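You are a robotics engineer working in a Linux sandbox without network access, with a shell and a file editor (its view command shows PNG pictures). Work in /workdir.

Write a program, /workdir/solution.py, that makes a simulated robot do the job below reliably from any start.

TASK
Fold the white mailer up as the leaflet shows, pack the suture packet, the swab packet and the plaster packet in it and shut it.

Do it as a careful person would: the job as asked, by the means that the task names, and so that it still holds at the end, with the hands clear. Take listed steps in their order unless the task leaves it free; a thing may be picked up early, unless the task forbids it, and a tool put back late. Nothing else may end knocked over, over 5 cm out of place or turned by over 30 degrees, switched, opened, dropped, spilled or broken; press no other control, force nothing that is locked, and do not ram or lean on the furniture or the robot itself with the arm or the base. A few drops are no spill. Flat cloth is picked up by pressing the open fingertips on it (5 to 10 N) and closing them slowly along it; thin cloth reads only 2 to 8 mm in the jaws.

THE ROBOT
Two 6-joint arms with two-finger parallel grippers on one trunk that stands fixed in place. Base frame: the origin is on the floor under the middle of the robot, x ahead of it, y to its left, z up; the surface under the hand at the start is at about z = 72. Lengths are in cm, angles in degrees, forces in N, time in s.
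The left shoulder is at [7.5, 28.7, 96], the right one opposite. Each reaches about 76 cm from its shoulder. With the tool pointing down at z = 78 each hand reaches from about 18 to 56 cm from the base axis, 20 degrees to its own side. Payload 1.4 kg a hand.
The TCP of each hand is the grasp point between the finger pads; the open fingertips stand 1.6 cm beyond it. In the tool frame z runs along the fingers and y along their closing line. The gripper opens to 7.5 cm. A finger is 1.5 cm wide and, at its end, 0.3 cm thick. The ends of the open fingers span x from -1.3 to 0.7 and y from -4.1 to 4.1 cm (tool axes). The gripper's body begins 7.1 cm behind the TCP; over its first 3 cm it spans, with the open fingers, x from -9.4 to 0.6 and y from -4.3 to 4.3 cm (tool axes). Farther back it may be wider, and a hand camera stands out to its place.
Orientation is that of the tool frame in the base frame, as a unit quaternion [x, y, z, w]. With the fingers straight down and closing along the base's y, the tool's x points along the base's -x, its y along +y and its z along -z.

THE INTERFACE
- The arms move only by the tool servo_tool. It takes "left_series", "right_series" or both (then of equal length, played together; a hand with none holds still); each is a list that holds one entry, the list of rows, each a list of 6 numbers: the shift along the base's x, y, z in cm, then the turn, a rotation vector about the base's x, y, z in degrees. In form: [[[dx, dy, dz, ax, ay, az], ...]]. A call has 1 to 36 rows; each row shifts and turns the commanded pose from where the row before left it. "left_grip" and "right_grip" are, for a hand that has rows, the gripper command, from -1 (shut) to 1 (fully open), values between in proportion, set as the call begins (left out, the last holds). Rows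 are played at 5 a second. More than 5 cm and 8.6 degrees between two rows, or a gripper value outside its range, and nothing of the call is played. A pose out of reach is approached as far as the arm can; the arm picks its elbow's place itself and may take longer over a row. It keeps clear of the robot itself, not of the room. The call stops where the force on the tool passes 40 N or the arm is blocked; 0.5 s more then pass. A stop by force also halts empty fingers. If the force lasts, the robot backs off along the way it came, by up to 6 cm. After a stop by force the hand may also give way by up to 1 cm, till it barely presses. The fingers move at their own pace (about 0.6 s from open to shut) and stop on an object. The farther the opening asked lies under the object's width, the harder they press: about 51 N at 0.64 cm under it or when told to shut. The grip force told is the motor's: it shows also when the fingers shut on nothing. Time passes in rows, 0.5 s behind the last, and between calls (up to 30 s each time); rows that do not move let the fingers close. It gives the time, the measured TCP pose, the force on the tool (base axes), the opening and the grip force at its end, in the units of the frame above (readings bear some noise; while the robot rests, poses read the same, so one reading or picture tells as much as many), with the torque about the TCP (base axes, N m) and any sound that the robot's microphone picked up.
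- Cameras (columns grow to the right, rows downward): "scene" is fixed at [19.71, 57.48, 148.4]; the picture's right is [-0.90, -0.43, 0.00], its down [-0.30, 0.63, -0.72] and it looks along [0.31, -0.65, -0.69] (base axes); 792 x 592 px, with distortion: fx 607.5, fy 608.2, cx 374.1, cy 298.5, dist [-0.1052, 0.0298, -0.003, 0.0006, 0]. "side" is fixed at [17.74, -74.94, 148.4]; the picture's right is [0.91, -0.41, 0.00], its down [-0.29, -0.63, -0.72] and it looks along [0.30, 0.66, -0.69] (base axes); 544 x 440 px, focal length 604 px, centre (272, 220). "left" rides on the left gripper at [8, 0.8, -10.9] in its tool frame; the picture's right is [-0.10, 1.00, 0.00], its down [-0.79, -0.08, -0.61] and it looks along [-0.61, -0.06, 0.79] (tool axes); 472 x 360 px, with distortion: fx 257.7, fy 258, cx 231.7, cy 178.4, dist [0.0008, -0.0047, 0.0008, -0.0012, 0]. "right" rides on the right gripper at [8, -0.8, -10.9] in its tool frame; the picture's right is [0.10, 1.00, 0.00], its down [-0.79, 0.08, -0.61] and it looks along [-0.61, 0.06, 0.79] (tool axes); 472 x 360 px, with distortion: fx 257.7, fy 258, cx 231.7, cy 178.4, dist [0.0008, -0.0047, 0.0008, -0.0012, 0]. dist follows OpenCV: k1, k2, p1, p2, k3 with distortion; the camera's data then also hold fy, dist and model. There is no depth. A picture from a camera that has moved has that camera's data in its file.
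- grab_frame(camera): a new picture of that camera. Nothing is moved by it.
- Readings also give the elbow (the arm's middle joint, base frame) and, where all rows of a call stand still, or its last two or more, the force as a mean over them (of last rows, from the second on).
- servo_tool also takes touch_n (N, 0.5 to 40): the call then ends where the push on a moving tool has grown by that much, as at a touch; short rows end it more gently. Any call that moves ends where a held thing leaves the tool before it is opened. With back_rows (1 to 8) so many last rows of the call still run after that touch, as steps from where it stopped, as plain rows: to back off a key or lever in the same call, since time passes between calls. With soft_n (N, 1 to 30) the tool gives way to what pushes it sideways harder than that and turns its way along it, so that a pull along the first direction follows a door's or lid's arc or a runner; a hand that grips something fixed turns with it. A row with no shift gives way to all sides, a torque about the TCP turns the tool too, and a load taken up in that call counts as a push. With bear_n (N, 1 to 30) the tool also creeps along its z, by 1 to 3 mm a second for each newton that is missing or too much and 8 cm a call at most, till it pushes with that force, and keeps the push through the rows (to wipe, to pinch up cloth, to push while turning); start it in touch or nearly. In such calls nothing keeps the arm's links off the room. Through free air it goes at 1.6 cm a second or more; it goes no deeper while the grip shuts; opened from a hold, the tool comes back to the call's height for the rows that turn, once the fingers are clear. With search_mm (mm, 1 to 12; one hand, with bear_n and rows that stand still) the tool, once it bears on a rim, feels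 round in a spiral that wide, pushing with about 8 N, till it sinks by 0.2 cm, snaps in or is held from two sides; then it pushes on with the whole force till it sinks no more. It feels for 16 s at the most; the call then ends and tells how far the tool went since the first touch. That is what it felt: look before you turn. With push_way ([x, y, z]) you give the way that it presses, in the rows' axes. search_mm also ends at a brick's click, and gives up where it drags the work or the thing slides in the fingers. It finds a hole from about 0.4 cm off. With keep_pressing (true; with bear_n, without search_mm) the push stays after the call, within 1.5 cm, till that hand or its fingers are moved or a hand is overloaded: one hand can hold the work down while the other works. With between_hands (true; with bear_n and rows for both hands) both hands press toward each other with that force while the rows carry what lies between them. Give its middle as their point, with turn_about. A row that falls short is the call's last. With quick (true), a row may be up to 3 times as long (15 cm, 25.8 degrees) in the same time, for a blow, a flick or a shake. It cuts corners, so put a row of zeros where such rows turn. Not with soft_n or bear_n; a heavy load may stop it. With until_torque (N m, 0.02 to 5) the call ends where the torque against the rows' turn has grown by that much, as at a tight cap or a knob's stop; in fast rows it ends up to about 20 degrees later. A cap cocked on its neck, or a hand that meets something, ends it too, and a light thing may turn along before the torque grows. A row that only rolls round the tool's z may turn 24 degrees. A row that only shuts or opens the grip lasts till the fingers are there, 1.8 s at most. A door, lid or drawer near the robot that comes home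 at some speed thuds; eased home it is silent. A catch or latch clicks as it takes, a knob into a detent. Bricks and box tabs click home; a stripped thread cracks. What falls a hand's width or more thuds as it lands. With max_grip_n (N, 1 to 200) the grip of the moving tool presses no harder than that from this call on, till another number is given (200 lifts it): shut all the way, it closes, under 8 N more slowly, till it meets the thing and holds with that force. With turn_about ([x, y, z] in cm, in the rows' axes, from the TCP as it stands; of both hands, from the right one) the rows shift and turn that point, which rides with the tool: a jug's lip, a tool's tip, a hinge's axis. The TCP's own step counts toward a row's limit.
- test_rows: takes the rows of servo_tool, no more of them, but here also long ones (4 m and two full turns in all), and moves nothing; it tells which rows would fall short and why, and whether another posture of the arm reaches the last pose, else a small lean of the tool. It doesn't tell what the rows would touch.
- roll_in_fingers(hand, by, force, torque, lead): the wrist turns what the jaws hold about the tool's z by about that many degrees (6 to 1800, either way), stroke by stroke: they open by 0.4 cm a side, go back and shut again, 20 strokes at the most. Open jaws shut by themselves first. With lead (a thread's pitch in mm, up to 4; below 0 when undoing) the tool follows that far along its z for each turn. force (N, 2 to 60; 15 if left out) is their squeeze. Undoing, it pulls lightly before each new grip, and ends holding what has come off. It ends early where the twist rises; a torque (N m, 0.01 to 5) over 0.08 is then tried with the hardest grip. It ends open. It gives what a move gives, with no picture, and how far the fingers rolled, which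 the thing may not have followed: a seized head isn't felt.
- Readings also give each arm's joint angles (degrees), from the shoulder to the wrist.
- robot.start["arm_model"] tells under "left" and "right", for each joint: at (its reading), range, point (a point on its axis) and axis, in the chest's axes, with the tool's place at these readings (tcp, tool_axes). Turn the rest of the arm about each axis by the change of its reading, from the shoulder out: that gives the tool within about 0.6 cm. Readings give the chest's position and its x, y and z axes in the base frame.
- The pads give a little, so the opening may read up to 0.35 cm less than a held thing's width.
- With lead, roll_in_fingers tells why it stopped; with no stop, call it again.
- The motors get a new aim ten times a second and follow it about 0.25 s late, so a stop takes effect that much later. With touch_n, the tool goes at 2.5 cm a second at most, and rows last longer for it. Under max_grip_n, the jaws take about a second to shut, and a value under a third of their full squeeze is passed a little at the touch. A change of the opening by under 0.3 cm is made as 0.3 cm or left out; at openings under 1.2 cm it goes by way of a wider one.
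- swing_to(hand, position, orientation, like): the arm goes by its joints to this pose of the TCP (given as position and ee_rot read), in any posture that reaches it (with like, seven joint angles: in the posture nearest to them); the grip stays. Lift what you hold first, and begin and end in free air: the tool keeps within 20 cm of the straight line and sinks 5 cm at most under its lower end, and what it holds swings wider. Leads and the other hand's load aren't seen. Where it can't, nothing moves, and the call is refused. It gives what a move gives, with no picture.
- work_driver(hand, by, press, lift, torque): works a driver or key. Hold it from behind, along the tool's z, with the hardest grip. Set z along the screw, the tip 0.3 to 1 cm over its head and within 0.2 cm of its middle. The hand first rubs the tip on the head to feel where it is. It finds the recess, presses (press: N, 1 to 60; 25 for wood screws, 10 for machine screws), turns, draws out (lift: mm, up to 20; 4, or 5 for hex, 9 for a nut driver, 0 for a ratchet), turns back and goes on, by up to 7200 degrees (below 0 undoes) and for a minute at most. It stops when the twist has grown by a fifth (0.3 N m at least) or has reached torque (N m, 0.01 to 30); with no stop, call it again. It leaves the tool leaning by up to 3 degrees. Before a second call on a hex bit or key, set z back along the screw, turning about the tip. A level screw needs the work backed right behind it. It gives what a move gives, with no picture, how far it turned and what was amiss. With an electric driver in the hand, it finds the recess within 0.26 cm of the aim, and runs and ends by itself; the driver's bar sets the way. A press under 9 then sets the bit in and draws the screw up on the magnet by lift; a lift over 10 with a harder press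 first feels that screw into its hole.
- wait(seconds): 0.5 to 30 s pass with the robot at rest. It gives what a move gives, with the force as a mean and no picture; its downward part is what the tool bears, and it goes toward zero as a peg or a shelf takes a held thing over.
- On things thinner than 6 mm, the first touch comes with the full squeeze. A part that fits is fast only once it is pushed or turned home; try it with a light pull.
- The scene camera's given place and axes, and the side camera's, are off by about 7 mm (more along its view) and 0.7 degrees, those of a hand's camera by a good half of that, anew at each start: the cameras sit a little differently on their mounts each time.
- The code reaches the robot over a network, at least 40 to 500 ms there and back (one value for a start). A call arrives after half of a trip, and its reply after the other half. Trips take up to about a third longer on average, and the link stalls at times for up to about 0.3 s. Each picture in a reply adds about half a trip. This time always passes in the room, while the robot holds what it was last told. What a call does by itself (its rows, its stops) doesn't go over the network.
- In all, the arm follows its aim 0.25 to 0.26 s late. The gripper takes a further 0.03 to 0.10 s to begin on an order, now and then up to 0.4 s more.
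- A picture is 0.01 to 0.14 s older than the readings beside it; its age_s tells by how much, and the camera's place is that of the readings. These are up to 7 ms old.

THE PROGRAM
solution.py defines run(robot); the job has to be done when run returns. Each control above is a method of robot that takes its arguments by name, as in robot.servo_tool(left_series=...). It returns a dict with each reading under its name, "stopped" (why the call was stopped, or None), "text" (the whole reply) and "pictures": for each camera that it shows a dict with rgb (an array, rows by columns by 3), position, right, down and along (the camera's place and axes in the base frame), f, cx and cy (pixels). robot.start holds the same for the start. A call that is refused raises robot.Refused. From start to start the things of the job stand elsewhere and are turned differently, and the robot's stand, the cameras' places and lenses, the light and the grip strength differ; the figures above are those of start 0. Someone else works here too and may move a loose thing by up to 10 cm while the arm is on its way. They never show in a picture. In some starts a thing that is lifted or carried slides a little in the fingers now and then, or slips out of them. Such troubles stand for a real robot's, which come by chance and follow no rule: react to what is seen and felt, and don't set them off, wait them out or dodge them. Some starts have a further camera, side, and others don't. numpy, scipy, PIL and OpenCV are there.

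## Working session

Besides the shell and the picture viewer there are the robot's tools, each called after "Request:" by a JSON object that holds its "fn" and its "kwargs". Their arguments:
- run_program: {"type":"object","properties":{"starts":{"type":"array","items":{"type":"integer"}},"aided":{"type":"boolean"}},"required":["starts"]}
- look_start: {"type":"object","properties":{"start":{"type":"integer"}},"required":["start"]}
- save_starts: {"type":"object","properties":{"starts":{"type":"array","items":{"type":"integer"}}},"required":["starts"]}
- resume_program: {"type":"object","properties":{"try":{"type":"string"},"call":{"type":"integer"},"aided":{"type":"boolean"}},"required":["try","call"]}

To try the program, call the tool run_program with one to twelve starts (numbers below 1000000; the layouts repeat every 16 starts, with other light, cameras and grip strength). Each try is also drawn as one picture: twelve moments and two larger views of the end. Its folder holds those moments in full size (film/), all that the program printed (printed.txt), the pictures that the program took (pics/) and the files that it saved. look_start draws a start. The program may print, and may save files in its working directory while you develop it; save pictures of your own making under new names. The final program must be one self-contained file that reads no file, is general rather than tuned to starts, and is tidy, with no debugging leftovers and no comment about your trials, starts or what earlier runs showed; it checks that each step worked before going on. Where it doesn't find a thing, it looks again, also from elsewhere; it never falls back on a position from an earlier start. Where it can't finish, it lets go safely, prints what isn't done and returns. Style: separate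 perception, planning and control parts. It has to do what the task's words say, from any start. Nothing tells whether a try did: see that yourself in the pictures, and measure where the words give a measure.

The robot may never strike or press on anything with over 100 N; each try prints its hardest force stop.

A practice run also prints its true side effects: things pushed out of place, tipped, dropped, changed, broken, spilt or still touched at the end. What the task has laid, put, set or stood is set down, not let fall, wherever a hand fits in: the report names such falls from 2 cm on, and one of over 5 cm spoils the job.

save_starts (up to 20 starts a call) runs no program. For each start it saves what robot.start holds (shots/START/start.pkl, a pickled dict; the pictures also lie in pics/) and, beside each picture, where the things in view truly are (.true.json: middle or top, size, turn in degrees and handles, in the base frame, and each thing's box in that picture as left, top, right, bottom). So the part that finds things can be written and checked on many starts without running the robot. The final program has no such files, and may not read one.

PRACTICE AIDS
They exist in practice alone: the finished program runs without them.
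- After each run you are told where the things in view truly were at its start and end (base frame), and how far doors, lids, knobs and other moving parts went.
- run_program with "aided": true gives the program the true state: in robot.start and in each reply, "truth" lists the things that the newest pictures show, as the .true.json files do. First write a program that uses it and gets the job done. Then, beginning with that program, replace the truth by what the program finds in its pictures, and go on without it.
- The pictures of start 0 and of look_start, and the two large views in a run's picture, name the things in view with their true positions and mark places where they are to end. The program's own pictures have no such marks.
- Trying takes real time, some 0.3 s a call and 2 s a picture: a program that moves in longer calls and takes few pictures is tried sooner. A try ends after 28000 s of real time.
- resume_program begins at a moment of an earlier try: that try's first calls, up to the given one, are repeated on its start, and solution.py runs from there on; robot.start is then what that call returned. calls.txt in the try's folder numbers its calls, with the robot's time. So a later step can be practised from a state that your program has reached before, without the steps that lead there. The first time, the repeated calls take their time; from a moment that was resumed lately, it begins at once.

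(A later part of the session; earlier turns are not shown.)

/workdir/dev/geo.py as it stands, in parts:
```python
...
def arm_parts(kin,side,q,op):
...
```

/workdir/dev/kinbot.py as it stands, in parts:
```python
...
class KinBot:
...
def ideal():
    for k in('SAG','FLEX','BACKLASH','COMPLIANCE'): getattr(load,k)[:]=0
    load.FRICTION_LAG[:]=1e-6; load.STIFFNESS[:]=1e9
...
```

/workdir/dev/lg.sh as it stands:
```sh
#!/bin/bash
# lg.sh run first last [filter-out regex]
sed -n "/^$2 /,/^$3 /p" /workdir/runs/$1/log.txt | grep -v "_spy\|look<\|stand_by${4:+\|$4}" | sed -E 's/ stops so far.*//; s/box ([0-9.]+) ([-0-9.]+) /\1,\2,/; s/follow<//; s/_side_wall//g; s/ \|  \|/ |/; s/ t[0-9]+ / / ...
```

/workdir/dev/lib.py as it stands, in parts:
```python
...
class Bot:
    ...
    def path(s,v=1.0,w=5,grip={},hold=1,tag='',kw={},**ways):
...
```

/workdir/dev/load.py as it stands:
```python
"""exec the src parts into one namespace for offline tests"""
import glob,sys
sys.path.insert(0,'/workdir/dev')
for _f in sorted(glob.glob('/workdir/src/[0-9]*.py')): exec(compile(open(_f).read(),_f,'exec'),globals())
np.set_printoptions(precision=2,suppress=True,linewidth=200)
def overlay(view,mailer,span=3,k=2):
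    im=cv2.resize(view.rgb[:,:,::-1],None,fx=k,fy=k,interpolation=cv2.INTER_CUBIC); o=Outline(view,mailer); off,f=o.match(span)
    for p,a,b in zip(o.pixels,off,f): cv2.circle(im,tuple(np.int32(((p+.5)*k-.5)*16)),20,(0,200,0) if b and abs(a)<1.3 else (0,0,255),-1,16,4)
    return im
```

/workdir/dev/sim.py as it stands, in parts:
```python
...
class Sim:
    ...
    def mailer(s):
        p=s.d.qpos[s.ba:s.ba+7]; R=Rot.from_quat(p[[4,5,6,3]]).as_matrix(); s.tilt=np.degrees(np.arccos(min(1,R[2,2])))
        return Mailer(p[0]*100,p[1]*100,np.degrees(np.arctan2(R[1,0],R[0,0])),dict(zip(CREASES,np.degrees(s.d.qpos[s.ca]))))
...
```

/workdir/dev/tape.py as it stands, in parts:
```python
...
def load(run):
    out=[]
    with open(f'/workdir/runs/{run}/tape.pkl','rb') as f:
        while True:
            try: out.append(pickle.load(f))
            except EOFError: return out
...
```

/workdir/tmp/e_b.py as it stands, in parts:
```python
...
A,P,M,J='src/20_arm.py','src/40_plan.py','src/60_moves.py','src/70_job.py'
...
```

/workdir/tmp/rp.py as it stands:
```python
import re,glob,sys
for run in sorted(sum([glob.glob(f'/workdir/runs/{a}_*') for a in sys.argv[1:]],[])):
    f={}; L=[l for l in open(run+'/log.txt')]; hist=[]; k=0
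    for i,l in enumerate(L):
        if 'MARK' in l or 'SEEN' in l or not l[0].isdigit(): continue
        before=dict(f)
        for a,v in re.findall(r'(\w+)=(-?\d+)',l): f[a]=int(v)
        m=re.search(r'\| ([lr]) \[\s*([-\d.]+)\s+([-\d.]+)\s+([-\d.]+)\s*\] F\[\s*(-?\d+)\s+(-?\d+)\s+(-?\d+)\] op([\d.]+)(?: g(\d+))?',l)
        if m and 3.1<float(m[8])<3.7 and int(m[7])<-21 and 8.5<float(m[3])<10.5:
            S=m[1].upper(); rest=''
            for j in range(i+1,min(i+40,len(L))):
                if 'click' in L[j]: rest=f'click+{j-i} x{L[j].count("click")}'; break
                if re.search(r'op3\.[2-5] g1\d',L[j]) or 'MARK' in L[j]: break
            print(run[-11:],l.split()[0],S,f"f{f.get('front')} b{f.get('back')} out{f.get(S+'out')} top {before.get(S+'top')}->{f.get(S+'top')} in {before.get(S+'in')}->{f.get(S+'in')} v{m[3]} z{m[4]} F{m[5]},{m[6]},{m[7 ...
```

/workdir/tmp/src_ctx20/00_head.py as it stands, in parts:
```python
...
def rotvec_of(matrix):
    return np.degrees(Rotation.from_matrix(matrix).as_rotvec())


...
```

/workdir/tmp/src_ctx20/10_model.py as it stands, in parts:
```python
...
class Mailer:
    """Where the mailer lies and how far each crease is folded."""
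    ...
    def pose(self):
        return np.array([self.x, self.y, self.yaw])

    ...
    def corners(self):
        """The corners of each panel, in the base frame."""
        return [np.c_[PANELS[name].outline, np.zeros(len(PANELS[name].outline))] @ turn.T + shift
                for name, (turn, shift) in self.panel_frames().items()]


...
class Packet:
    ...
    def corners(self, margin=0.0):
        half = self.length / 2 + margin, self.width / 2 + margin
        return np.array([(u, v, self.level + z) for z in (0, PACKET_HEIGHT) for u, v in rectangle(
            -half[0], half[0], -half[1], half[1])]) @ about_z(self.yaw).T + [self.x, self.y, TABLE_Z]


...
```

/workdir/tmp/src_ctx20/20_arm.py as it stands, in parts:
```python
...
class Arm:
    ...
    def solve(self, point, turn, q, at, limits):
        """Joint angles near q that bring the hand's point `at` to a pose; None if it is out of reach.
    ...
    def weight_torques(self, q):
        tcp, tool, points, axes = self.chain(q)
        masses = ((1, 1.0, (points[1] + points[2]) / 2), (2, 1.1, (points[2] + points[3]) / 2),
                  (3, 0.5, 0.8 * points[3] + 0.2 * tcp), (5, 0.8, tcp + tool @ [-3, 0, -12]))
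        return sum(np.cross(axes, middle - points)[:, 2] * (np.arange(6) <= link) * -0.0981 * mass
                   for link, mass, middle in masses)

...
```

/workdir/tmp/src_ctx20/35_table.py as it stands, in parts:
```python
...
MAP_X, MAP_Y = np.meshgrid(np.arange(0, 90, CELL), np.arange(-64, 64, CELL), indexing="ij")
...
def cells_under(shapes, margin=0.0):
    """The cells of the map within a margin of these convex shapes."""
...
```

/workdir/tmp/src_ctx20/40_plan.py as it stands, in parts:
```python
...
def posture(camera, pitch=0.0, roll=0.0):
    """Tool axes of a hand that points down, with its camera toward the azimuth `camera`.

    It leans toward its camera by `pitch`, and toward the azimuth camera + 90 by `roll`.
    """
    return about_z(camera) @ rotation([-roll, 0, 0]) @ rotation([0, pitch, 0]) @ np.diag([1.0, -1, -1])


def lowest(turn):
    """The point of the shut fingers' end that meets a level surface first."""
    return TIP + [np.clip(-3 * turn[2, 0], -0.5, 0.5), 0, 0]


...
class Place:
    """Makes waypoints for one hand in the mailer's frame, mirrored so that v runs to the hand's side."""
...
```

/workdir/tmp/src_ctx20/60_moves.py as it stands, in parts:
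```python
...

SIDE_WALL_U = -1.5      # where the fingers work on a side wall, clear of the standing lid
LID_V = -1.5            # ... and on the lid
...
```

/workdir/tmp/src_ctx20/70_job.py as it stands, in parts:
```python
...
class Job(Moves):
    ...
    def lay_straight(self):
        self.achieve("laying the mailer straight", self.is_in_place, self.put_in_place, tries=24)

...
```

```bash
cd /workdir/tmp; cat > z3.py <<'EOF'
import sys,glob,re; sys.path.insert(0,'/workdir/dev')
import load,ck
from load import *
seen={}
for d in sorted(glob.glob('/workdir/runs/05[4-7]_start*')):
    n=int(d.split('start')[1])%16
    fs=sorted(glob.glob(d+'/ck_*.pkl'),key=lambda f:int(re.findall(r'ck_(\d+)',f)[0]))
    if len(fs)<2: continue
    job,truth,_,_=ck.load(open(fs[1],'rb'),vars(load),None)
    if job.bare is None: continue
    x0=max(job.station[0],42); band=(MAP_X[:,0]>max(x0-9,job.station[0]-4))&(MAP_X[:,0]<x0+5); ys=MAP_Y[0]
    free=job.bare|cells_under(job.mailer.corners(),4)
    cnt=(~free[band]).sum(0)
    L=ys[(ys>24)&(cnt>=6)].min(initial=64); R=ys[(ys<-24)&(cnt>=6)].max(initial=-64)
    seen.setdefault(n,[]).append(f'{L:.1f}/{R:.1f}')
    seen.setdefault((n,'t'),{}).update({k[:10]:np.round(t['centre'][:2]).astype(int).tolist() for k,t in truth.items() if not re.search('mailer|packet|suture hank',k)})
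for n in range(16): print(n,seen.get((n,'t')),seen.get(n))
EOF
python3 z3.py; cat h2.py | head -40
```

```text
0 {'hank block': [39, 48], 'domed lid': [53, 50]} ['38.0/-55.5', '38.0/-55.5', '37.5/-55.5']
1 {'hank block': [34, 44], 'domed lid': [48, 45]} ['33.5/-60.5', '34.0/-60.0', '33.5/-60.0']
2 {'hank block': [34, 58], 'domed lid': [48, 60]} ['49.0/-45.5', '49.0/-46.0', '49.5/-45.5']
3 {'hank block': [34, 54], 'domed lid': [48, 55]} ['43.0/-50.5']
4 {'hank block': [29, 44], 'domed lid': [43, 45], 'leaflet': [80, -2]} ['38.5/-61.5', '39.5/-60.5', '39.0/-58.5', '38.5/-61.0']
5 {'hank block': [29, 58], 'domed lid': [43, 60]} ['53.5/-45.5', '53.5/-45.5', '53.5/-45.5']
6 {'hank block': [39, 44], 'domed lid': [53, 45]} ['33.5/-60.0', '33.5/-60.0', '33.0/-60.5', '32.5/-60.5']
7 {'hank block': [29, 48], 'domed lid': [43, 50]} ['44.0/-55.0', '43.5/-55.5', '44.0/-55.5']
8 {'hank block': [29, 48], 'domed lid': [43, 50]} ['43.5/-55.0', '44.0/-55.0', '43.5/-55.0', '44.0/-55.0']
9 {'hank block': [39, 64], 'domed lid': [53, 65]} ['52.5/-40.5', '52.5/-38.0']
10 {'hank block': [34, 48], 'domed lid': [48, 50]} ['38.0/-55.5']
11 {'hank block': [44, 44], 'domed lid': [58, 45]} ['33.0/-60.5', '33.0/-57.5', '32.5/-60.5']
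12 {'hank block': [39, 54], 'domed lid': [53, 55]} ['43.0/-49.0', '43.0/-49.0', '43.0/-49.0', '43.0/-48.5']
13 {'hank block': [34, 54], 'domed lid': [48, 55]} ['43.0/-50.5', '42.5/-50.5', '43.0/-35.5']
14 {'hank block': [29, 48], 'domed lid': [43, 50]} ['43.5/-55.5', '44.0/-55.5', '44.0/-48.0', '43.5/-56.0']
15 {'hank block': [29, 58], 'domed lid': [43, 60]} ['53.5/-45.5', '53.5/-45.5', '53.5/-32.5']
import sys; sys.path.insert(0,'/workdir/dev')
from kinbot import *
import load
ideal(); load.LID_PITCH=float(sys.argv[1])
def test(x,y,yaw):
    bot=KinBot(10,check='c' in sys.argv); job=Job(bot); crew=job.crew
    f={k:90 for k in CREASES}; f.update({LID:0,TUCK:0,'left lid wing':0,'right lid wing':0,FRONT:87,BACK:87})
    job.mailer=Mailer(x,y,yaw,f); bot.hold=dict(left=.3,right=.3)
    def survey(*s): job.mailer=refolded(job.mailer.with_folds(job.stirred),{}); job.stirred={}
    job.survey=survey
    def wrap(name):
        f=getattr(job,name)
        def g(*a):
            old=bot.label; bot.label=name+str(a[0] if a and isinstance(a[0],int) else ''); 
            try: return f(*a)
            finally: bot.label=old
        setattr(job,name,g)
    for k in 'hold_lid let_go_of_lid bend_tuck_flap push_along pin_side_wall let_go_of_side_wall lower_lid press_lid_home stand_by'.split(): wrap(k)
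    job.stand_by(*SIDES); bot.trace=[]
    try:
        job.fold_wing(LEFT); job.fold_wing(RIGHT); job.fold_tuck_flap(); job.pin_side_wall(RIGHT)
        job.lower_lid(LEFT)
    except Trouble as e: print('T',e)
    job.press_lid_home(LEFT)
    out={}
    for n,l,q,g in bot.trace:
        for h in q:
            lim=bot.arm[h].limits; m=np.minimum(q[h]-lim[0],lim[1]-q[h]); k=(l,h[0]); out[k]=np.minimum(out.get(k,999),m)
    print(x,y,yaw,*[f"{l}/{h}:"+','.join(f'j{i}={v:.0f}' for i,v in enumerate(m) if v<(12 if i==2 else 5)) for (l,h),m in out.items() if m[2]<12 or m.min()<5],{k:float(v) for k,v in bot.guard.items() if v<2})

for p in ((42,0,0),(44.5,0,0),(44.7,-4,9),(44.7,4,-9),(41,4,9),(41,-4,-9)): test(*p)
```

```bash
cd /workdir/tmp; cat > z4.py <<'EOF'
import sys; sys.path.insert(0,'/workdir/dev')
from kinbot import *
ideal(); bot=KinBot(3,False); arm=bot.arm['left']; print(arm.limits, arm.points[:2])
at=Place(Mailer(7.5,28.7,-7),1)
for name,t in (('p44',posture(180,44)),('r50',posture(90,0,50)),('r60',posture(90,0,60)),('r66',posture(90,0,66)),('r60b',posture(270,0,-60)),('up55',posture(0,-55)),('p13',posture(180,13)),('p25',posture(180,25)),('p40',posture(180,40))):
    o=[]
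    for r in (50,56,60,63,66,69,72):
        g=at((r,0,.8),t,at=lowest(t)); q=arm.solve(g.point,g.turn,arm.home,g.at,arm.limits)
        if q is None: o.append(f'{r}:-'); continue
        bot.trace=[(0,'',{'left':q},{'left':0})]; A=geo.arm_parts(geo.KIN['left'],'left',q,0)
        o.append(f"{r}:e{q[2]:.0f},off{np.linalg.norm(rotvec_of(g.turn@arm.pose(q)[1].T)):.0f},T{arm.weight_torques(q)[1]:.1f}")
    print(name,*o,{k:round(v[:,2].min()-72,1) for k,v in A.items() if v[:,2].min()<76})
EOF
python3 z4.py; grep -n "^40[3-6] \|^41[7-9] " ../runs/057_start102/log.txt | cut -c1-330
```

```text
[[-148.  -88.   20.  -88.    2. -118.]
 [ 173.  118.  175.   88.  178.  118.]] [[ 6.   30.02 91.91]
 [ 7.43 31.42 96.  ]]
p44 50:e108,off0,T9.1 56:e88,off0,T10.4 60:e72,off0,T11.3 63:e56,off0,T12.0 66:e29,off0,T12.7 69:e22,off8,T12.9 72:- {'fa0': np.float64(0.8), 'fa1': np.float64(1.7), 'fa2': np.float64(3.3), 'fb0': np.float64(0.8), 'fb1': np.float64(1.7), 'fb2': np.float64(3.3), 'bar': np.float64(2.4), 'cam': np.float64(1.1)}
r50 50:e120,off0,T8.5 56:e102,off0,T9.8 60:e89,off0,T10.6 63:e78,off0,T11.3 66:e64,off0,T11.9 69:e45,off0,T12.5 72:e22,off5,T12.9 {'fa0': np.float64(0.8), 'fa1': np.float64(1.7), 'fa2': np.float64(3.3), 'fb0': np.float64(0.6), 'fb1': np.float64(1.3), 'fb2': np.float64(2.1), 'fb3': np.float64(2.8), 'plate': np.float64(2.4)}
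r60 50:e124,off0,T8.3 56:e107,off0,T9.5 60:e95,off0,T10.3 63:e85,off0,T10.9 66:e73,off0,T11.6 69:e58,off0,T12.2 72:e35,off0,T12.7 {'fa0': np.float64(0.8), 'fa1': np.float64(1.6), 'fa2': np.float64(3.0), 'fb0': np.float64(0.6), 'fb1': np.float64(1.1), 'fb2': np.float64(1.7), 'fb3': np.float64(2.2), 'plate': np.float64(1.4), 'motor': np.float64(3.4)}
r66 50:e124,off0,T8.3 56:e108,off0,T9.4 60:e97,off0,T10.2 63:e87,off0,T10.8 66:e75,off0,T11.4 69:e61,off0,T12.0 72:e41,off0,T12.6 {'fa0': np.float64(0.8), 'fa1': np.float64(1.5), 'fa2': np.float64(2.6), 'fa3': np.float64(3.6), 'fb0': np.float64(0.6), 'fb1': np.float64(0.9), 'fb2': np.float64(1.2), 'fb3': np.float64(1.4), 'plate': np.float64(0.4), 'motor': np.float64(2.3), 'crank': np.float64(3.3)}
r60b 50:e124,off0,T8.3 56:e108,off0,T9.5 60:e96,off0,T10.3 63:e85,off0,T10.9 66:e74,off0,T11.5 69:e59,off0,T12.1 72:e37,off0,T12.7 {'fa0': np.float64(0.6), 'fa1': np.float64(1.1), 'fa2': np.float64(1.7), 'fa3': np.float64(2.2), 'fb0': np.float64(0.8), 'fb1': np.float64(1.6), 'fb2': np.float64(3.0), 'plate': np.float64(1.4), 'motor': np.float64(3.4)}
up55 50:- 56:- 60:- 63:- 66:- 69:- 72:- {'fa0': np.float64(0.6), 'fa1': np.float64(1.1), 'fa2': np.float64(1.7), 'fa3': np.float64(2.2), 'fb0': np.float64(0.8), 'fb1': np.float64(1.6), 'fb2': np.float64(3.0), 'plate': np.float64(1.4), 'motor': np.float64(3.4)}
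p13 50:e54,off0,T11.4 56:e22,off6,T12.3 60:- 63:- 66:- 69:- 72:- {'fa0': np.float64(0.8), 'fa1': np.float64(2.3), 'fb0': np.float64(0.8), 'fb1': np.float64(2.3)}
p25 50:e81,off0,T10.4 56:e50,off0,T11.8 60:e22,off3,T12.5 63:e22,off11,T12.6 66:- 69:- 72:- {'fa0': np.float64(0.8), 'fa1': np.float64(2.0), 'fb0': np.float64(0.8), 'fb1': np.float64(2.1)}
p40 50:e103,off0,T9.3 56:e82,off0,T10.7 60:e64,off0,T11.6 63:e45,off0,T12.3 66:e22,off3,T12.8 69:e22,off12,T12.9 72:- {'fa0': np.float64(0.8), 'fa1': np.float64(1.7), 'fa2': np.float64(3.3), 'fb0': np.float64(0.8), 'fb1': np.float64(1.7), 'fb2': np.float64(3.3), 'bar': np.float64(2.4), 'cam': np.float64(1.1)}
457:403 t937 swing<rake box 41.7 0.4 -1 |  | l [30.2 20.6  2. ] F[-2  0  1] op3.0 stopped:stopped in row 19 (left hand): the arm was blocked; the commanded pose is now the measured one stops so far:2, the hardest at 40 N
458:404 t938 follow<back_off box 41.7 0.4 -1 |  | l [29.4 20.4  0.9] F[-2  1  1] op5.5 stops so far:2, the hardest at 40 N
459:405 t940 follow<back_off box 41.7 0.4 -1 |  | l [28.8 20.5  8.7] F[ 7 -1 -1] op5.5 stopped:stopped in row 6 (left hand): the arm was blocked; the commanded pose is now the measured one stops so far:3, the hardest at 40 N
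460:406 t942 follow<back_off box 41.7 0.4 -1 |  | l [26.6 20.9 10.2] F[3 1 2] op5.5 stops so far:3, the hardest at 40 N
474:417 t961 swing<rake box 41.7 0.4 -1 |  | l [31.8 20.2  5.4] F[ 0 -1 -1] op3.0 stops so far:3, the hardest at 40 N
475:418 t963 follow<rake box 41.7 0.4 -1 |  | l [32.1 20.1  1.2] F[ 3  0 -2] op3.0 stopped:stopped in row 7 (left hand): the force on the tool passed its limit at 40 N (the readings are from after the stop); the commanded pose is now the measured one stops so far:4, the hardest at 40 N
476:419 t964 follow<back_off box 41.7 0.4 -1 |  | l [31.7 20.1  0.3] F[-4  1 -1] op5.5 stops so far:4, the hardest at 40 N
```

```bash
cd /workdir; for r in 101 110 100; do echo == $r; grep "MARK\|TROUBLE\|WRONG\|LOST" runs/057_start$r/log.txt | cut -c1-110 | awk '{printf "%s; ", $0} END {print ""}' | sed 's/MARK //g; s/laying the mailer straight/lay/g; s/ a side wall//g'; done; cd tmp; python3 rp.py 057 2>&1 | tail -50 | cut -c1-200
```

```text
== 101
0 finding the blank; 54 creasing an inner wall; 54 lay; 54 moving the plaster packet aside; 68 lay; 82 lay; 96 lay; 119 lay; 140 creasing an inner wall; 151 raising the back wall; 178 folding the ears in; 178 lay; 209 folding the ears in; 230 locking; 230 raising; 380 locking; 380 raising; 531 SEEN 2v 1.7s 0.78/656 d 0.06 -0.04 -0.4 Rin25+69 WRONG ; 531 locking; 531 lay; 541 SEEN 2v 0.6s 0.80/717 d 0.01 -0.05 0.4 Rout9-4 Rin25+68 WRONG ; 541 folding the ears in; 554 SEEN 2v 1.3s 0.80/819 d -0.03 0.03 -0.4 Rout9-6 Rin13+87 WRONG ; 554 folding the ears in; 563 SEEN 1v 0.3s 0.75/383 d -0.09 0.12 -0.0 Rin13+87 WRONG ; 567 SEEN 2v 1.1s 0.82/808 d 0.09 0.11 -0.1 Rout9-7 Rin13+88 WRONG ; 567 raising; 582 TROUBLE a hand fell short in row 4 (row 4: the arm would meet the other arm; short by 0.4 cm and 3.0 degre; 586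 raising; 653 locking; 653 folding the ears in; 666 raising; 715 packing the suture packet; 733 packing the swab packet; 751 packing the plaster packet; 769 shutting the lid; 769 folding a wing in; 787 folding a wing in; 805 folding the tuck flap; 853 end; 
== 110
0 finding the blank; 54 creasing an inner wall; 54 lay; 54 moving the suture packet aside; 65 moving the swab packet aside; 79 lay; 93 lay; 107 lay; 121 lay; 135 lay; 149 lay; 173 lay; 195 creasing an inner wall; 206 raising the front wall; 218 raising the back wall; 236 raising the back wall; 263 folding the ears in; 263 lay; 294 folding the ears in; 315 locking; 315 raising; 347 SEEN 1v 0.7s 0.72/324 d -0.07 0.58 0.6 Rin21-16 WRONG ; 469 locking; 517 locking; 517 lay; 527 raising; 572 packing the suture packet; 590 packing the swab packet; 608 packing the plaster packet; 628 shutting the lid; 628 folding a wing in; 646 folding a wing in; 664 folding the tuck flap; 712 end; 
== 100
0 finding the blank; 54 creasing an inner wall; 54 lay; 54 moving the suture packet aside; 65 moving the swab packet aside; 79 lay; 89 lay; 103 lay; 109 TROUBLE stopped in row 15 (right hand): the arm was blocked (hand on something outside); the commanded pos; 116 lay; 126 TROUBLE stopped in row 4 (right hand): the arm was blocked; the commanded pose is now the measured one; 133 lay; 156 lay; 170 lay; 181 TROUBLE stopped in row 4 (right hand): the arm was blocked; the commanded pose is now the measured one; 188 lay; 211 lay; 234 creasing an inner wall; 245 raising the back wall; 272 folding the ears in; 272 lay; 303 folding the ears in; 324 locking; 324 raising; 382 locking; 382 raising; 430 packing the suture packet; 448 packing the swab packet; 466 packing the plaster packet; 484 shutting the lid; 484 folding a wing in; 502 folding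 a wing in; 520 folding the tuck flap; 568 end; 
57_start100 362 R f90 b90 out87 top 86->98 in 45->36 v9.5 z2.8 F1,0,-27 g13 click+7 x2
57_start100 406 L f87 b87 out86 top 20->76 in 100->57 v9.3 z2.8 F-2,0,-23 g10 click+14 x2
57_start101 418 R f93 b86 out0 top 0->0 in 27->27 v10.2 z2.3 F2,-4,-28 g11 
57_start101 453 R f90 b84 out0 top 0->0 in 27->27 v9.8 z2.1 F5,-4,-30 g11 
57_start101 489 R f78 b77 out1 top 0->0 in 27->27 v10.3 z0.5 F4,-3,-31 g12 
57_start101 624 R f93 b88 out90 top 16->29 in 104->96 v9.5 z3.2 F2,-5,-28 g12 click+17 x2
57_start101 690 L f88 b87 out87 top 20->77 in 101->64 v9.3 z3.1 F4,-7,-28 g15 click+15 x2
57_start102 297 R f91 b88 out87 top 80->88 in 46->40 v9.3 z3.2 F0,-1,-27 g13 click+10 x2
57_start102 343 L f89 b88 out88 top 43->90 in 78->46 v9.7 z3. F1,-3,-27 g15 click+11 x2
57_start103 282 R f91 b90 out88 top 40->90 in 81->47 v9.6 z3. F0,-3,-23 g12 click+14 x2
57_start103 332 L f87 b88 out86 top 27->75 in 96->59 v9.5 z2.8 F1,-3,-26 g14 click+11 x2
57_start104 311 R f92 b90 out87 top 35->85 in 87->49 v9.3 z2.9 F1,-1,-24 g12 click+11 x2
57_start104 358 L f87 b87 out86 top 21->76 in 100->57 v9.5 z2.7 F0,0,-26 g12 click+12 x2
57_start107 279 R f90 b88 out86 top 25->75 in 96->60 v9.4 z2.9 F0,-2,-24 g12 click+13 x2
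57_start107 338 L f88 b88 out85 top 25->74 in 96->55 v9.4 z2.8 F0,-2,-24 g14 click+11 x2
57_start108 298 R f91 b90 out87 top 42->85 in 78->46 v9.2 z3.1 F-1,-2,-25 g11 click+12 x2
57_start108 346 L f87 b88 out87 top 32->83 in 89->52 v9.2 z2.9 F3,-3,-27 g14 click+13 x2
57_start109 299 R f93 b89 out90 top 20->29 in 99->95 v9.5 z3.5 F3,-7,-29 g15 click+11 x2
57_start109 346 L f87 b87 out86 top 22->77 in 99->58 v9.5 z2.7 F3,-3,-27 g14 click+11 x2
57_start110 492 R f93 b90 out87 top 40->86 in 80->46 v9.4 z2.8 F0,-1,-24 g10 click+13 x2
57_start110 551 L f88 b87 out87 top 24->82 in 96->56 v9.6 z2.8 F3,-7,-27 g15 click+11 x2
57_start111 292 R f90 b90 out85 top 76->81 in 49->44 v9.8 z3. F3,0,-28 g13 click+8 x2
57_start111 336 L f87 b87 out86 top 82->88 in 44->39 v9.5 z2.7 F0,0,-27 g12 click+7 x2
057_start96 278 R f90 b90 out87 top 26->82 in 95->55 v9.5 z2.9 F4,-7,-30 g15 click+11 x2
057_start96 325 L f87 b87 out86 top 22->74 in 100->59 v9.7 z2.7 F0,0,-25 g12 click+13 x2
057_start97 280 R f93 b88 out87 top 24->78 in 96->60 v9.4 z2.9 F0,-3,-25 g12 click+13 x2
057_start97 329 L f87 b88 out87 top 21->77 in 100->60 v9.4 z2.7 F0,-1,-26 g12 
057_start97 357 L f87 b88 out84 top 63->68 in 66->59 v9.6 z2.7 F3,1,-27 g14 click+11 x2
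```

```bash
cd /workdir; W=165 dev/lg.sh 057_start101 245 420 'swing\|approach' | cut -c1-150 | awk 'NR<=48'; echo ...;  W=165 dev/lg.sh 057_start101 360 420 'swing\|approach' | cut -c1-150
```

```text
245 SEEN 2v 1.4s 0.83/785 d 0.03 0.02 0.2 
250 pin 42.4,0.1,-1 | r [-0.2 4.2 0.2] F[3 -1 -18] op0.0
252 draw_front_wall 42.4,0.1,-1 | front=83 Lfe=73 | l [-3.7 9.6 6.4] F[2 1 -6] op6.1
253 draw_front_wall 42.4,0.1,-1 | front=92 Rout=4 | l [-3. 9.4 6.2] F[1 -1 -15] op6.1
254 unpin 42.4,0.1,-1 | r [0.1 4.2 12.2] F[1 0 1] op0.0
257 push_along 42.4,0.1,0 | back=75 | r [12.2 6.4 16.7] F[1 0 3] op0.0
258 push_along 42.4,0.1,0 | back=90 Lwing=-2 | r [6.7 6.4 17.9] F[-2 0 2] op0.0
259 hold_ears 42.3,0.1,-1 | Lfe=70 Lwing=-11 | l [-0. 9.5 6.3] F[2 -2 -20] op6.1
260 push_along 42.3,0.1,-1 | lid=-1 Lwing=-5 | r [11.2 16.9 17.6] F[6 1 0] op0.0
262 SEEN 1v 1.4s 0.59/383 d 0.05 -0.01 0.1 
265 roll 43.1,1.9,2 | back=87 Lfe=88 Lbe=107 Rout=6 Rtop=-1 Rin=25 | r [-3.2 17. 7. ] F[-2 -1 2] op0.0
266 roll 43.1,1.9,2 | r [-3.2 10.3 5.7] F[2 -2 -3] op3.2
267 press_ridge 43.1,1.9,2 | Rout=0 | r [-4.8 12.3 0.6] F[0 1 -6] op3.2
268 press_ridge 43.1,1.9,2 | r [-5.4 12.1 0.3] F[8 -8 -36] op3.0
269 press_ridge 43.1,1.9,2 | r [-5.1 12.1 0.5] F[5 -6 -28] op2.5
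270 press_ridge 43.1,1.9,2 | r [-5. 12.1 0.5] F[5 -6 -26] op2.1
271 press_ridge 43.1,1.9,2 | r [-4.8 12.2 1.4] F[0 0 2] op2.2
272 press_ridge 43.1,1.9,2 | r [-4.6 12.5 1.9] F[3 -4 1] op3.2
273 seat 43.1,1.9,2 | r [-3.5 12.5 2.3] F[6 -9 -10] op3.2
274 stroke 43.1,1.9,2 | r [-3.3 11.8 1.8] F[1 -1 -3] op1.9
275 stroke 43.1,1.9,2 | Lbe=110 | r [-3.2 11.6 1.7] F[-1 0 -1] op1.5
276 grip<stroke 43.1,1.9,2 | r [-3. 11.2 1.8] F[-2 1 0] op0.8
277 stroke 43.1,1.9,2 | r [-2.9 11.6 1.8] F[-1 0 0] op1.5
278 grip<stroke 43.1,1.9,2 | r [-2.7 11.2 1.9] F[-2 0 1] op0.8
279 stroke 43.1,1.9,2 | r [-2.8 11.6 1.9] F[-2 0 0] op1.5
280 grip<stroke 43.1,1.9,2 | r [-2.8 11.1 1.9] F[-1 -1 1] op0.8
281 stroke 43.1,1.9,2 | r [-2.8 11.5 2. ] F[-1 0 0] op1.5
282 grip<stroke 43.1,1.9,2 | r [-2.6 11. 2. ] F[-2 1 1] op0.6
283 stroke 43.1,1.9,2 | r [-2.7 11.5 2.1] F[-1 -2 0] op1.5
284 grip<stroke 43.1,1.9,2 | r [-2.7 11.1 2.1] F[-2 0 -1] op0.7
285 stroke 43.1,1.9,2 | Lfe=90 | r [-3. 11.2 1.4] F[0 -1 -3] op0.7
286 stroke 43.1,1.9,2 | r [-3.7 11.4 0.8] F[0 -1 -2] op0.7
287 stroke 43.1,1.9,2 | r [-4. 12.1 1. ] F[2 -5 0] op2.0
288 stroke 43.1,1.9,2 | r [-3.8 11.8 1.1] F[-2 2 2] op1.5
289 grip<stroke 43.1,1.9,2 | r [-3.3 11.3 1.4] F[-1 1 1] op0.7
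290 stroke 43.1,1.9,2 | r [-3.2 11.6 1.5] F[-1 0 2] op1.5
291 grip<stroke 43.1,1.9,2 | r [-3.1 11.4 1.5] F[-1 0 1] op0.6
292 stroke 43.1,1.9,2 | Lbe=112 | r [-3.1 11.6 1.6] F[-1 0 1] op1.5
293 grip<stroke 43.1,1.9,2 | r [-3. 11.3 1.6] F[-1 0 1] op0.7
294 stroke 43.1,1.9,2 | r [-2.9 11.6 1.7] F[-1 -1 1] op1.5
295 grip<stroke 43.1,1.9,2 | r [-3. 11.4 1.7] F[-2 1 1] op0.7
296 stroke 43.1,1.9,2 | r [-3.1 11.5 1.7] F[-2 0 1] op1.5
297 grip<stroke 43.1,1.9,2 | r [-3. 11.3 1.7] F[0 -1 1] op0.5
298 stroke 43.1,1.9,1 | r [-2.8 11.4 1.2] F[0 0 -1] op0.5
299 stroke 43.1,1.8,1 | r [-3.2 11.5 0.5] F[0 0 -4] op0.5
300 seat 43.0,1.9,1 | r [-3.7 12.8 1.2] F[0 -6 4] op3.2
301 seat 43.0,1.9,1 | Lfe=93 Rout=2 | r [-3.1 10.6 5. ] F[-1 1 -2] op3.2
302 press_ridge 43.0,1.9,1 | Rout=-0 | r [-4.9 12.3 0.5] F[1 1 -6] op3.2
...
360 stroke 43.0,1.9,1 | r [-3. 11.7 1.4] F[-1 -1 2] op1.5
361 grip<stroke 43.0,1.9,1 | r [-2.9 11.3 1.5] F[-1 0 2] op0.7
362 stroke 43.0,1.9,1 | r [-2.9 11.6 1.5] F[-2 0 2] op1.5
363 grip<stroke 43.0,1.9,1 | r [-2.8 11.4 1.6] F[-2 1 2] op0.6
364 stroke 43.0,1.9,1 | r [-2.8 11.6 1.6] F[-1 -1 1] op1.5
365 grip<stroke 43.0,1.9,1 | r [-2.8 11.4 1.6] F[-1 1 1] op0.6
366 stroke 43.0,1.9,1 | r [-2.9 11.5 1.6] F[-1 0 2] op1.5
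367 grip<stroke 43.0,1.9,1 | Rout=2 | r [-2.8 11.3 1.7] F[-1 1 1] op0.6
368 stroke 43.0,1.9,1 | r [-2.8 11.3 1.2] F[0 0 -1] op0.6
369 stroke 42.9,1.9,1 | Rout=-0 | r [-3. 11.5 0.6] F[-1 0 -6] op0.6
370 seat 42.9,1.9,1 | Rfe=82 Rout=2 | r [-3.7 12.6 2.1] F[1 -3 4] op3.5
371 seat 42.9,1.9,0 | Lfe=98 | r [-3.7 13.7 2.3] F[2 -8 1] op5.4
372 seat 42.9,2.1,0 | Lfe=100 | r [-3.8 14.7 2.7] F[3 -10 -2] op7.4
373 seat 42.9,2.1,0 | Lfe=103 Lbe=119 | r [-2.4 16. 14.2] F[-3 2 0] op7.5
375 lift_off_ears 42.9,1.8,0 | front=79 back=77 Lfe=78 Lbe=77 Lwing=-1 | l [-0.1 8.4 8.7] F[0 0 3] op6.1
376 let_go_of_ears 42.9,1.8,0 | l [-2.4 12.5 10.7] F[-3 0 2] op6.1
380 SEEN 2v 1.6s 0.88/672 d -0.05 0.03 -0.3 
380 MARK locking a side wall
380 MARK raising a side wall
383 pin 42.9,1.8,0 | l [-1.1 3.4 0.6] F[2 -3 -24] op0.0
386 lift 42.9,1.8,0 | Rout=14 | r [-1.9 18.1 2.5] F[0 -1 -2] op3.2
387 lift 42.9,1.8,0 | Rout=24 | r [-1.3 17.7 4.6] F[0 -1 0] op0.2 g58
388 lift 42.9,1.8,0 | back=75 Rfe=83 Rbe=82 Rout=68 Rtop=3 Rin=27 | r [-1.2 11.7 9.2] F[3 -4 1] op0.3 g15
389 lift 42.9,1.8,0 | Rfe=79 Rbe=78 Rout=36 | r [-1.5 16.9 7.5] F[-3 1 0] op4.0
390 lift 42.9,1.8,0 | r [-1. 19.9 12.3] F[1 1 2] op4.0
392 unpin 42.9,1.8,0 | l [-0.9 3.2 12.7] F[1 0 2] op0.0
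395 SEEN 2v 1.2s 0.83/775 d -0.01 0.04 -0.4 
400 pin 42.9,1.8,0 | r [-0.2 4.1 0.2] F[-1 2 -21] op0.0
402 draw_front_wall 42.9,1.8,0 | front=88 Lfe=69 | l [-3.1 9.8 6.2] F[1 0 -7] op6.1
403 draw_front_wall 42.9,1.8,0 | front=93 Rout=0 | l [-2.7 9.6 6.2] F[0 1 -15] op6.1
404 unpin 42.9,1.8,0 | r [0. 4.1 12.1] F[0 -1 2] op0.0
407 push_along 42.8,1.8,0 | back=77 | r [12.1 6.3 16.6] F[1 0 2] op0.0
408 push_along 42.8,1.8,0 | back=90 lid=2 | r [6.6 6.3 17.9] F[0 0 3] op0.0
409 hold_ears 42.8,1.8,-1 | tuck=2 Lwing=-12 | l [0. 9.6 6.3] F[1 -1 -19] op6.0
410 push_along 42.8,1.8,-1 | lid=-1 Lwing=-6 | r [11.1 17. 17. ] F[4 1 1] op0.0
412 SEEN 1v 1.3s 0.60/385 d -0.09 -0.16 0.5 
415 roll 42.9,2.6,-1 | back=86 Lfe=77 Lbe=89 Lwing=-2 Rtop=-0 | r [-1.6 15.9 7.4] F[-1 0 2] op0.0
416 roll 42.9,2.6,-1 | r [-1.9 9.9 5.6] F[3 -4 -4] op3.2
417 press_ridge 42.9,2.6,-1 | r [-2.4 10.7 2.9] F[2 0 -10] op3.3 g4
418 press_ridge 42.9,2.6,-1 | r [-3. 10.2 2.3] F[2 -4 -28] op3.4 g11
419 press_ridge 42.9,2.6,-1 | r [-2.6 10.1 2.9] F[1 -2 -22] op2.8 g8
420 press_ridge 42.9,2.6,-1 | r [-2.5 10.1 3.3] F[1 -3 -22] op2.4 g8
```

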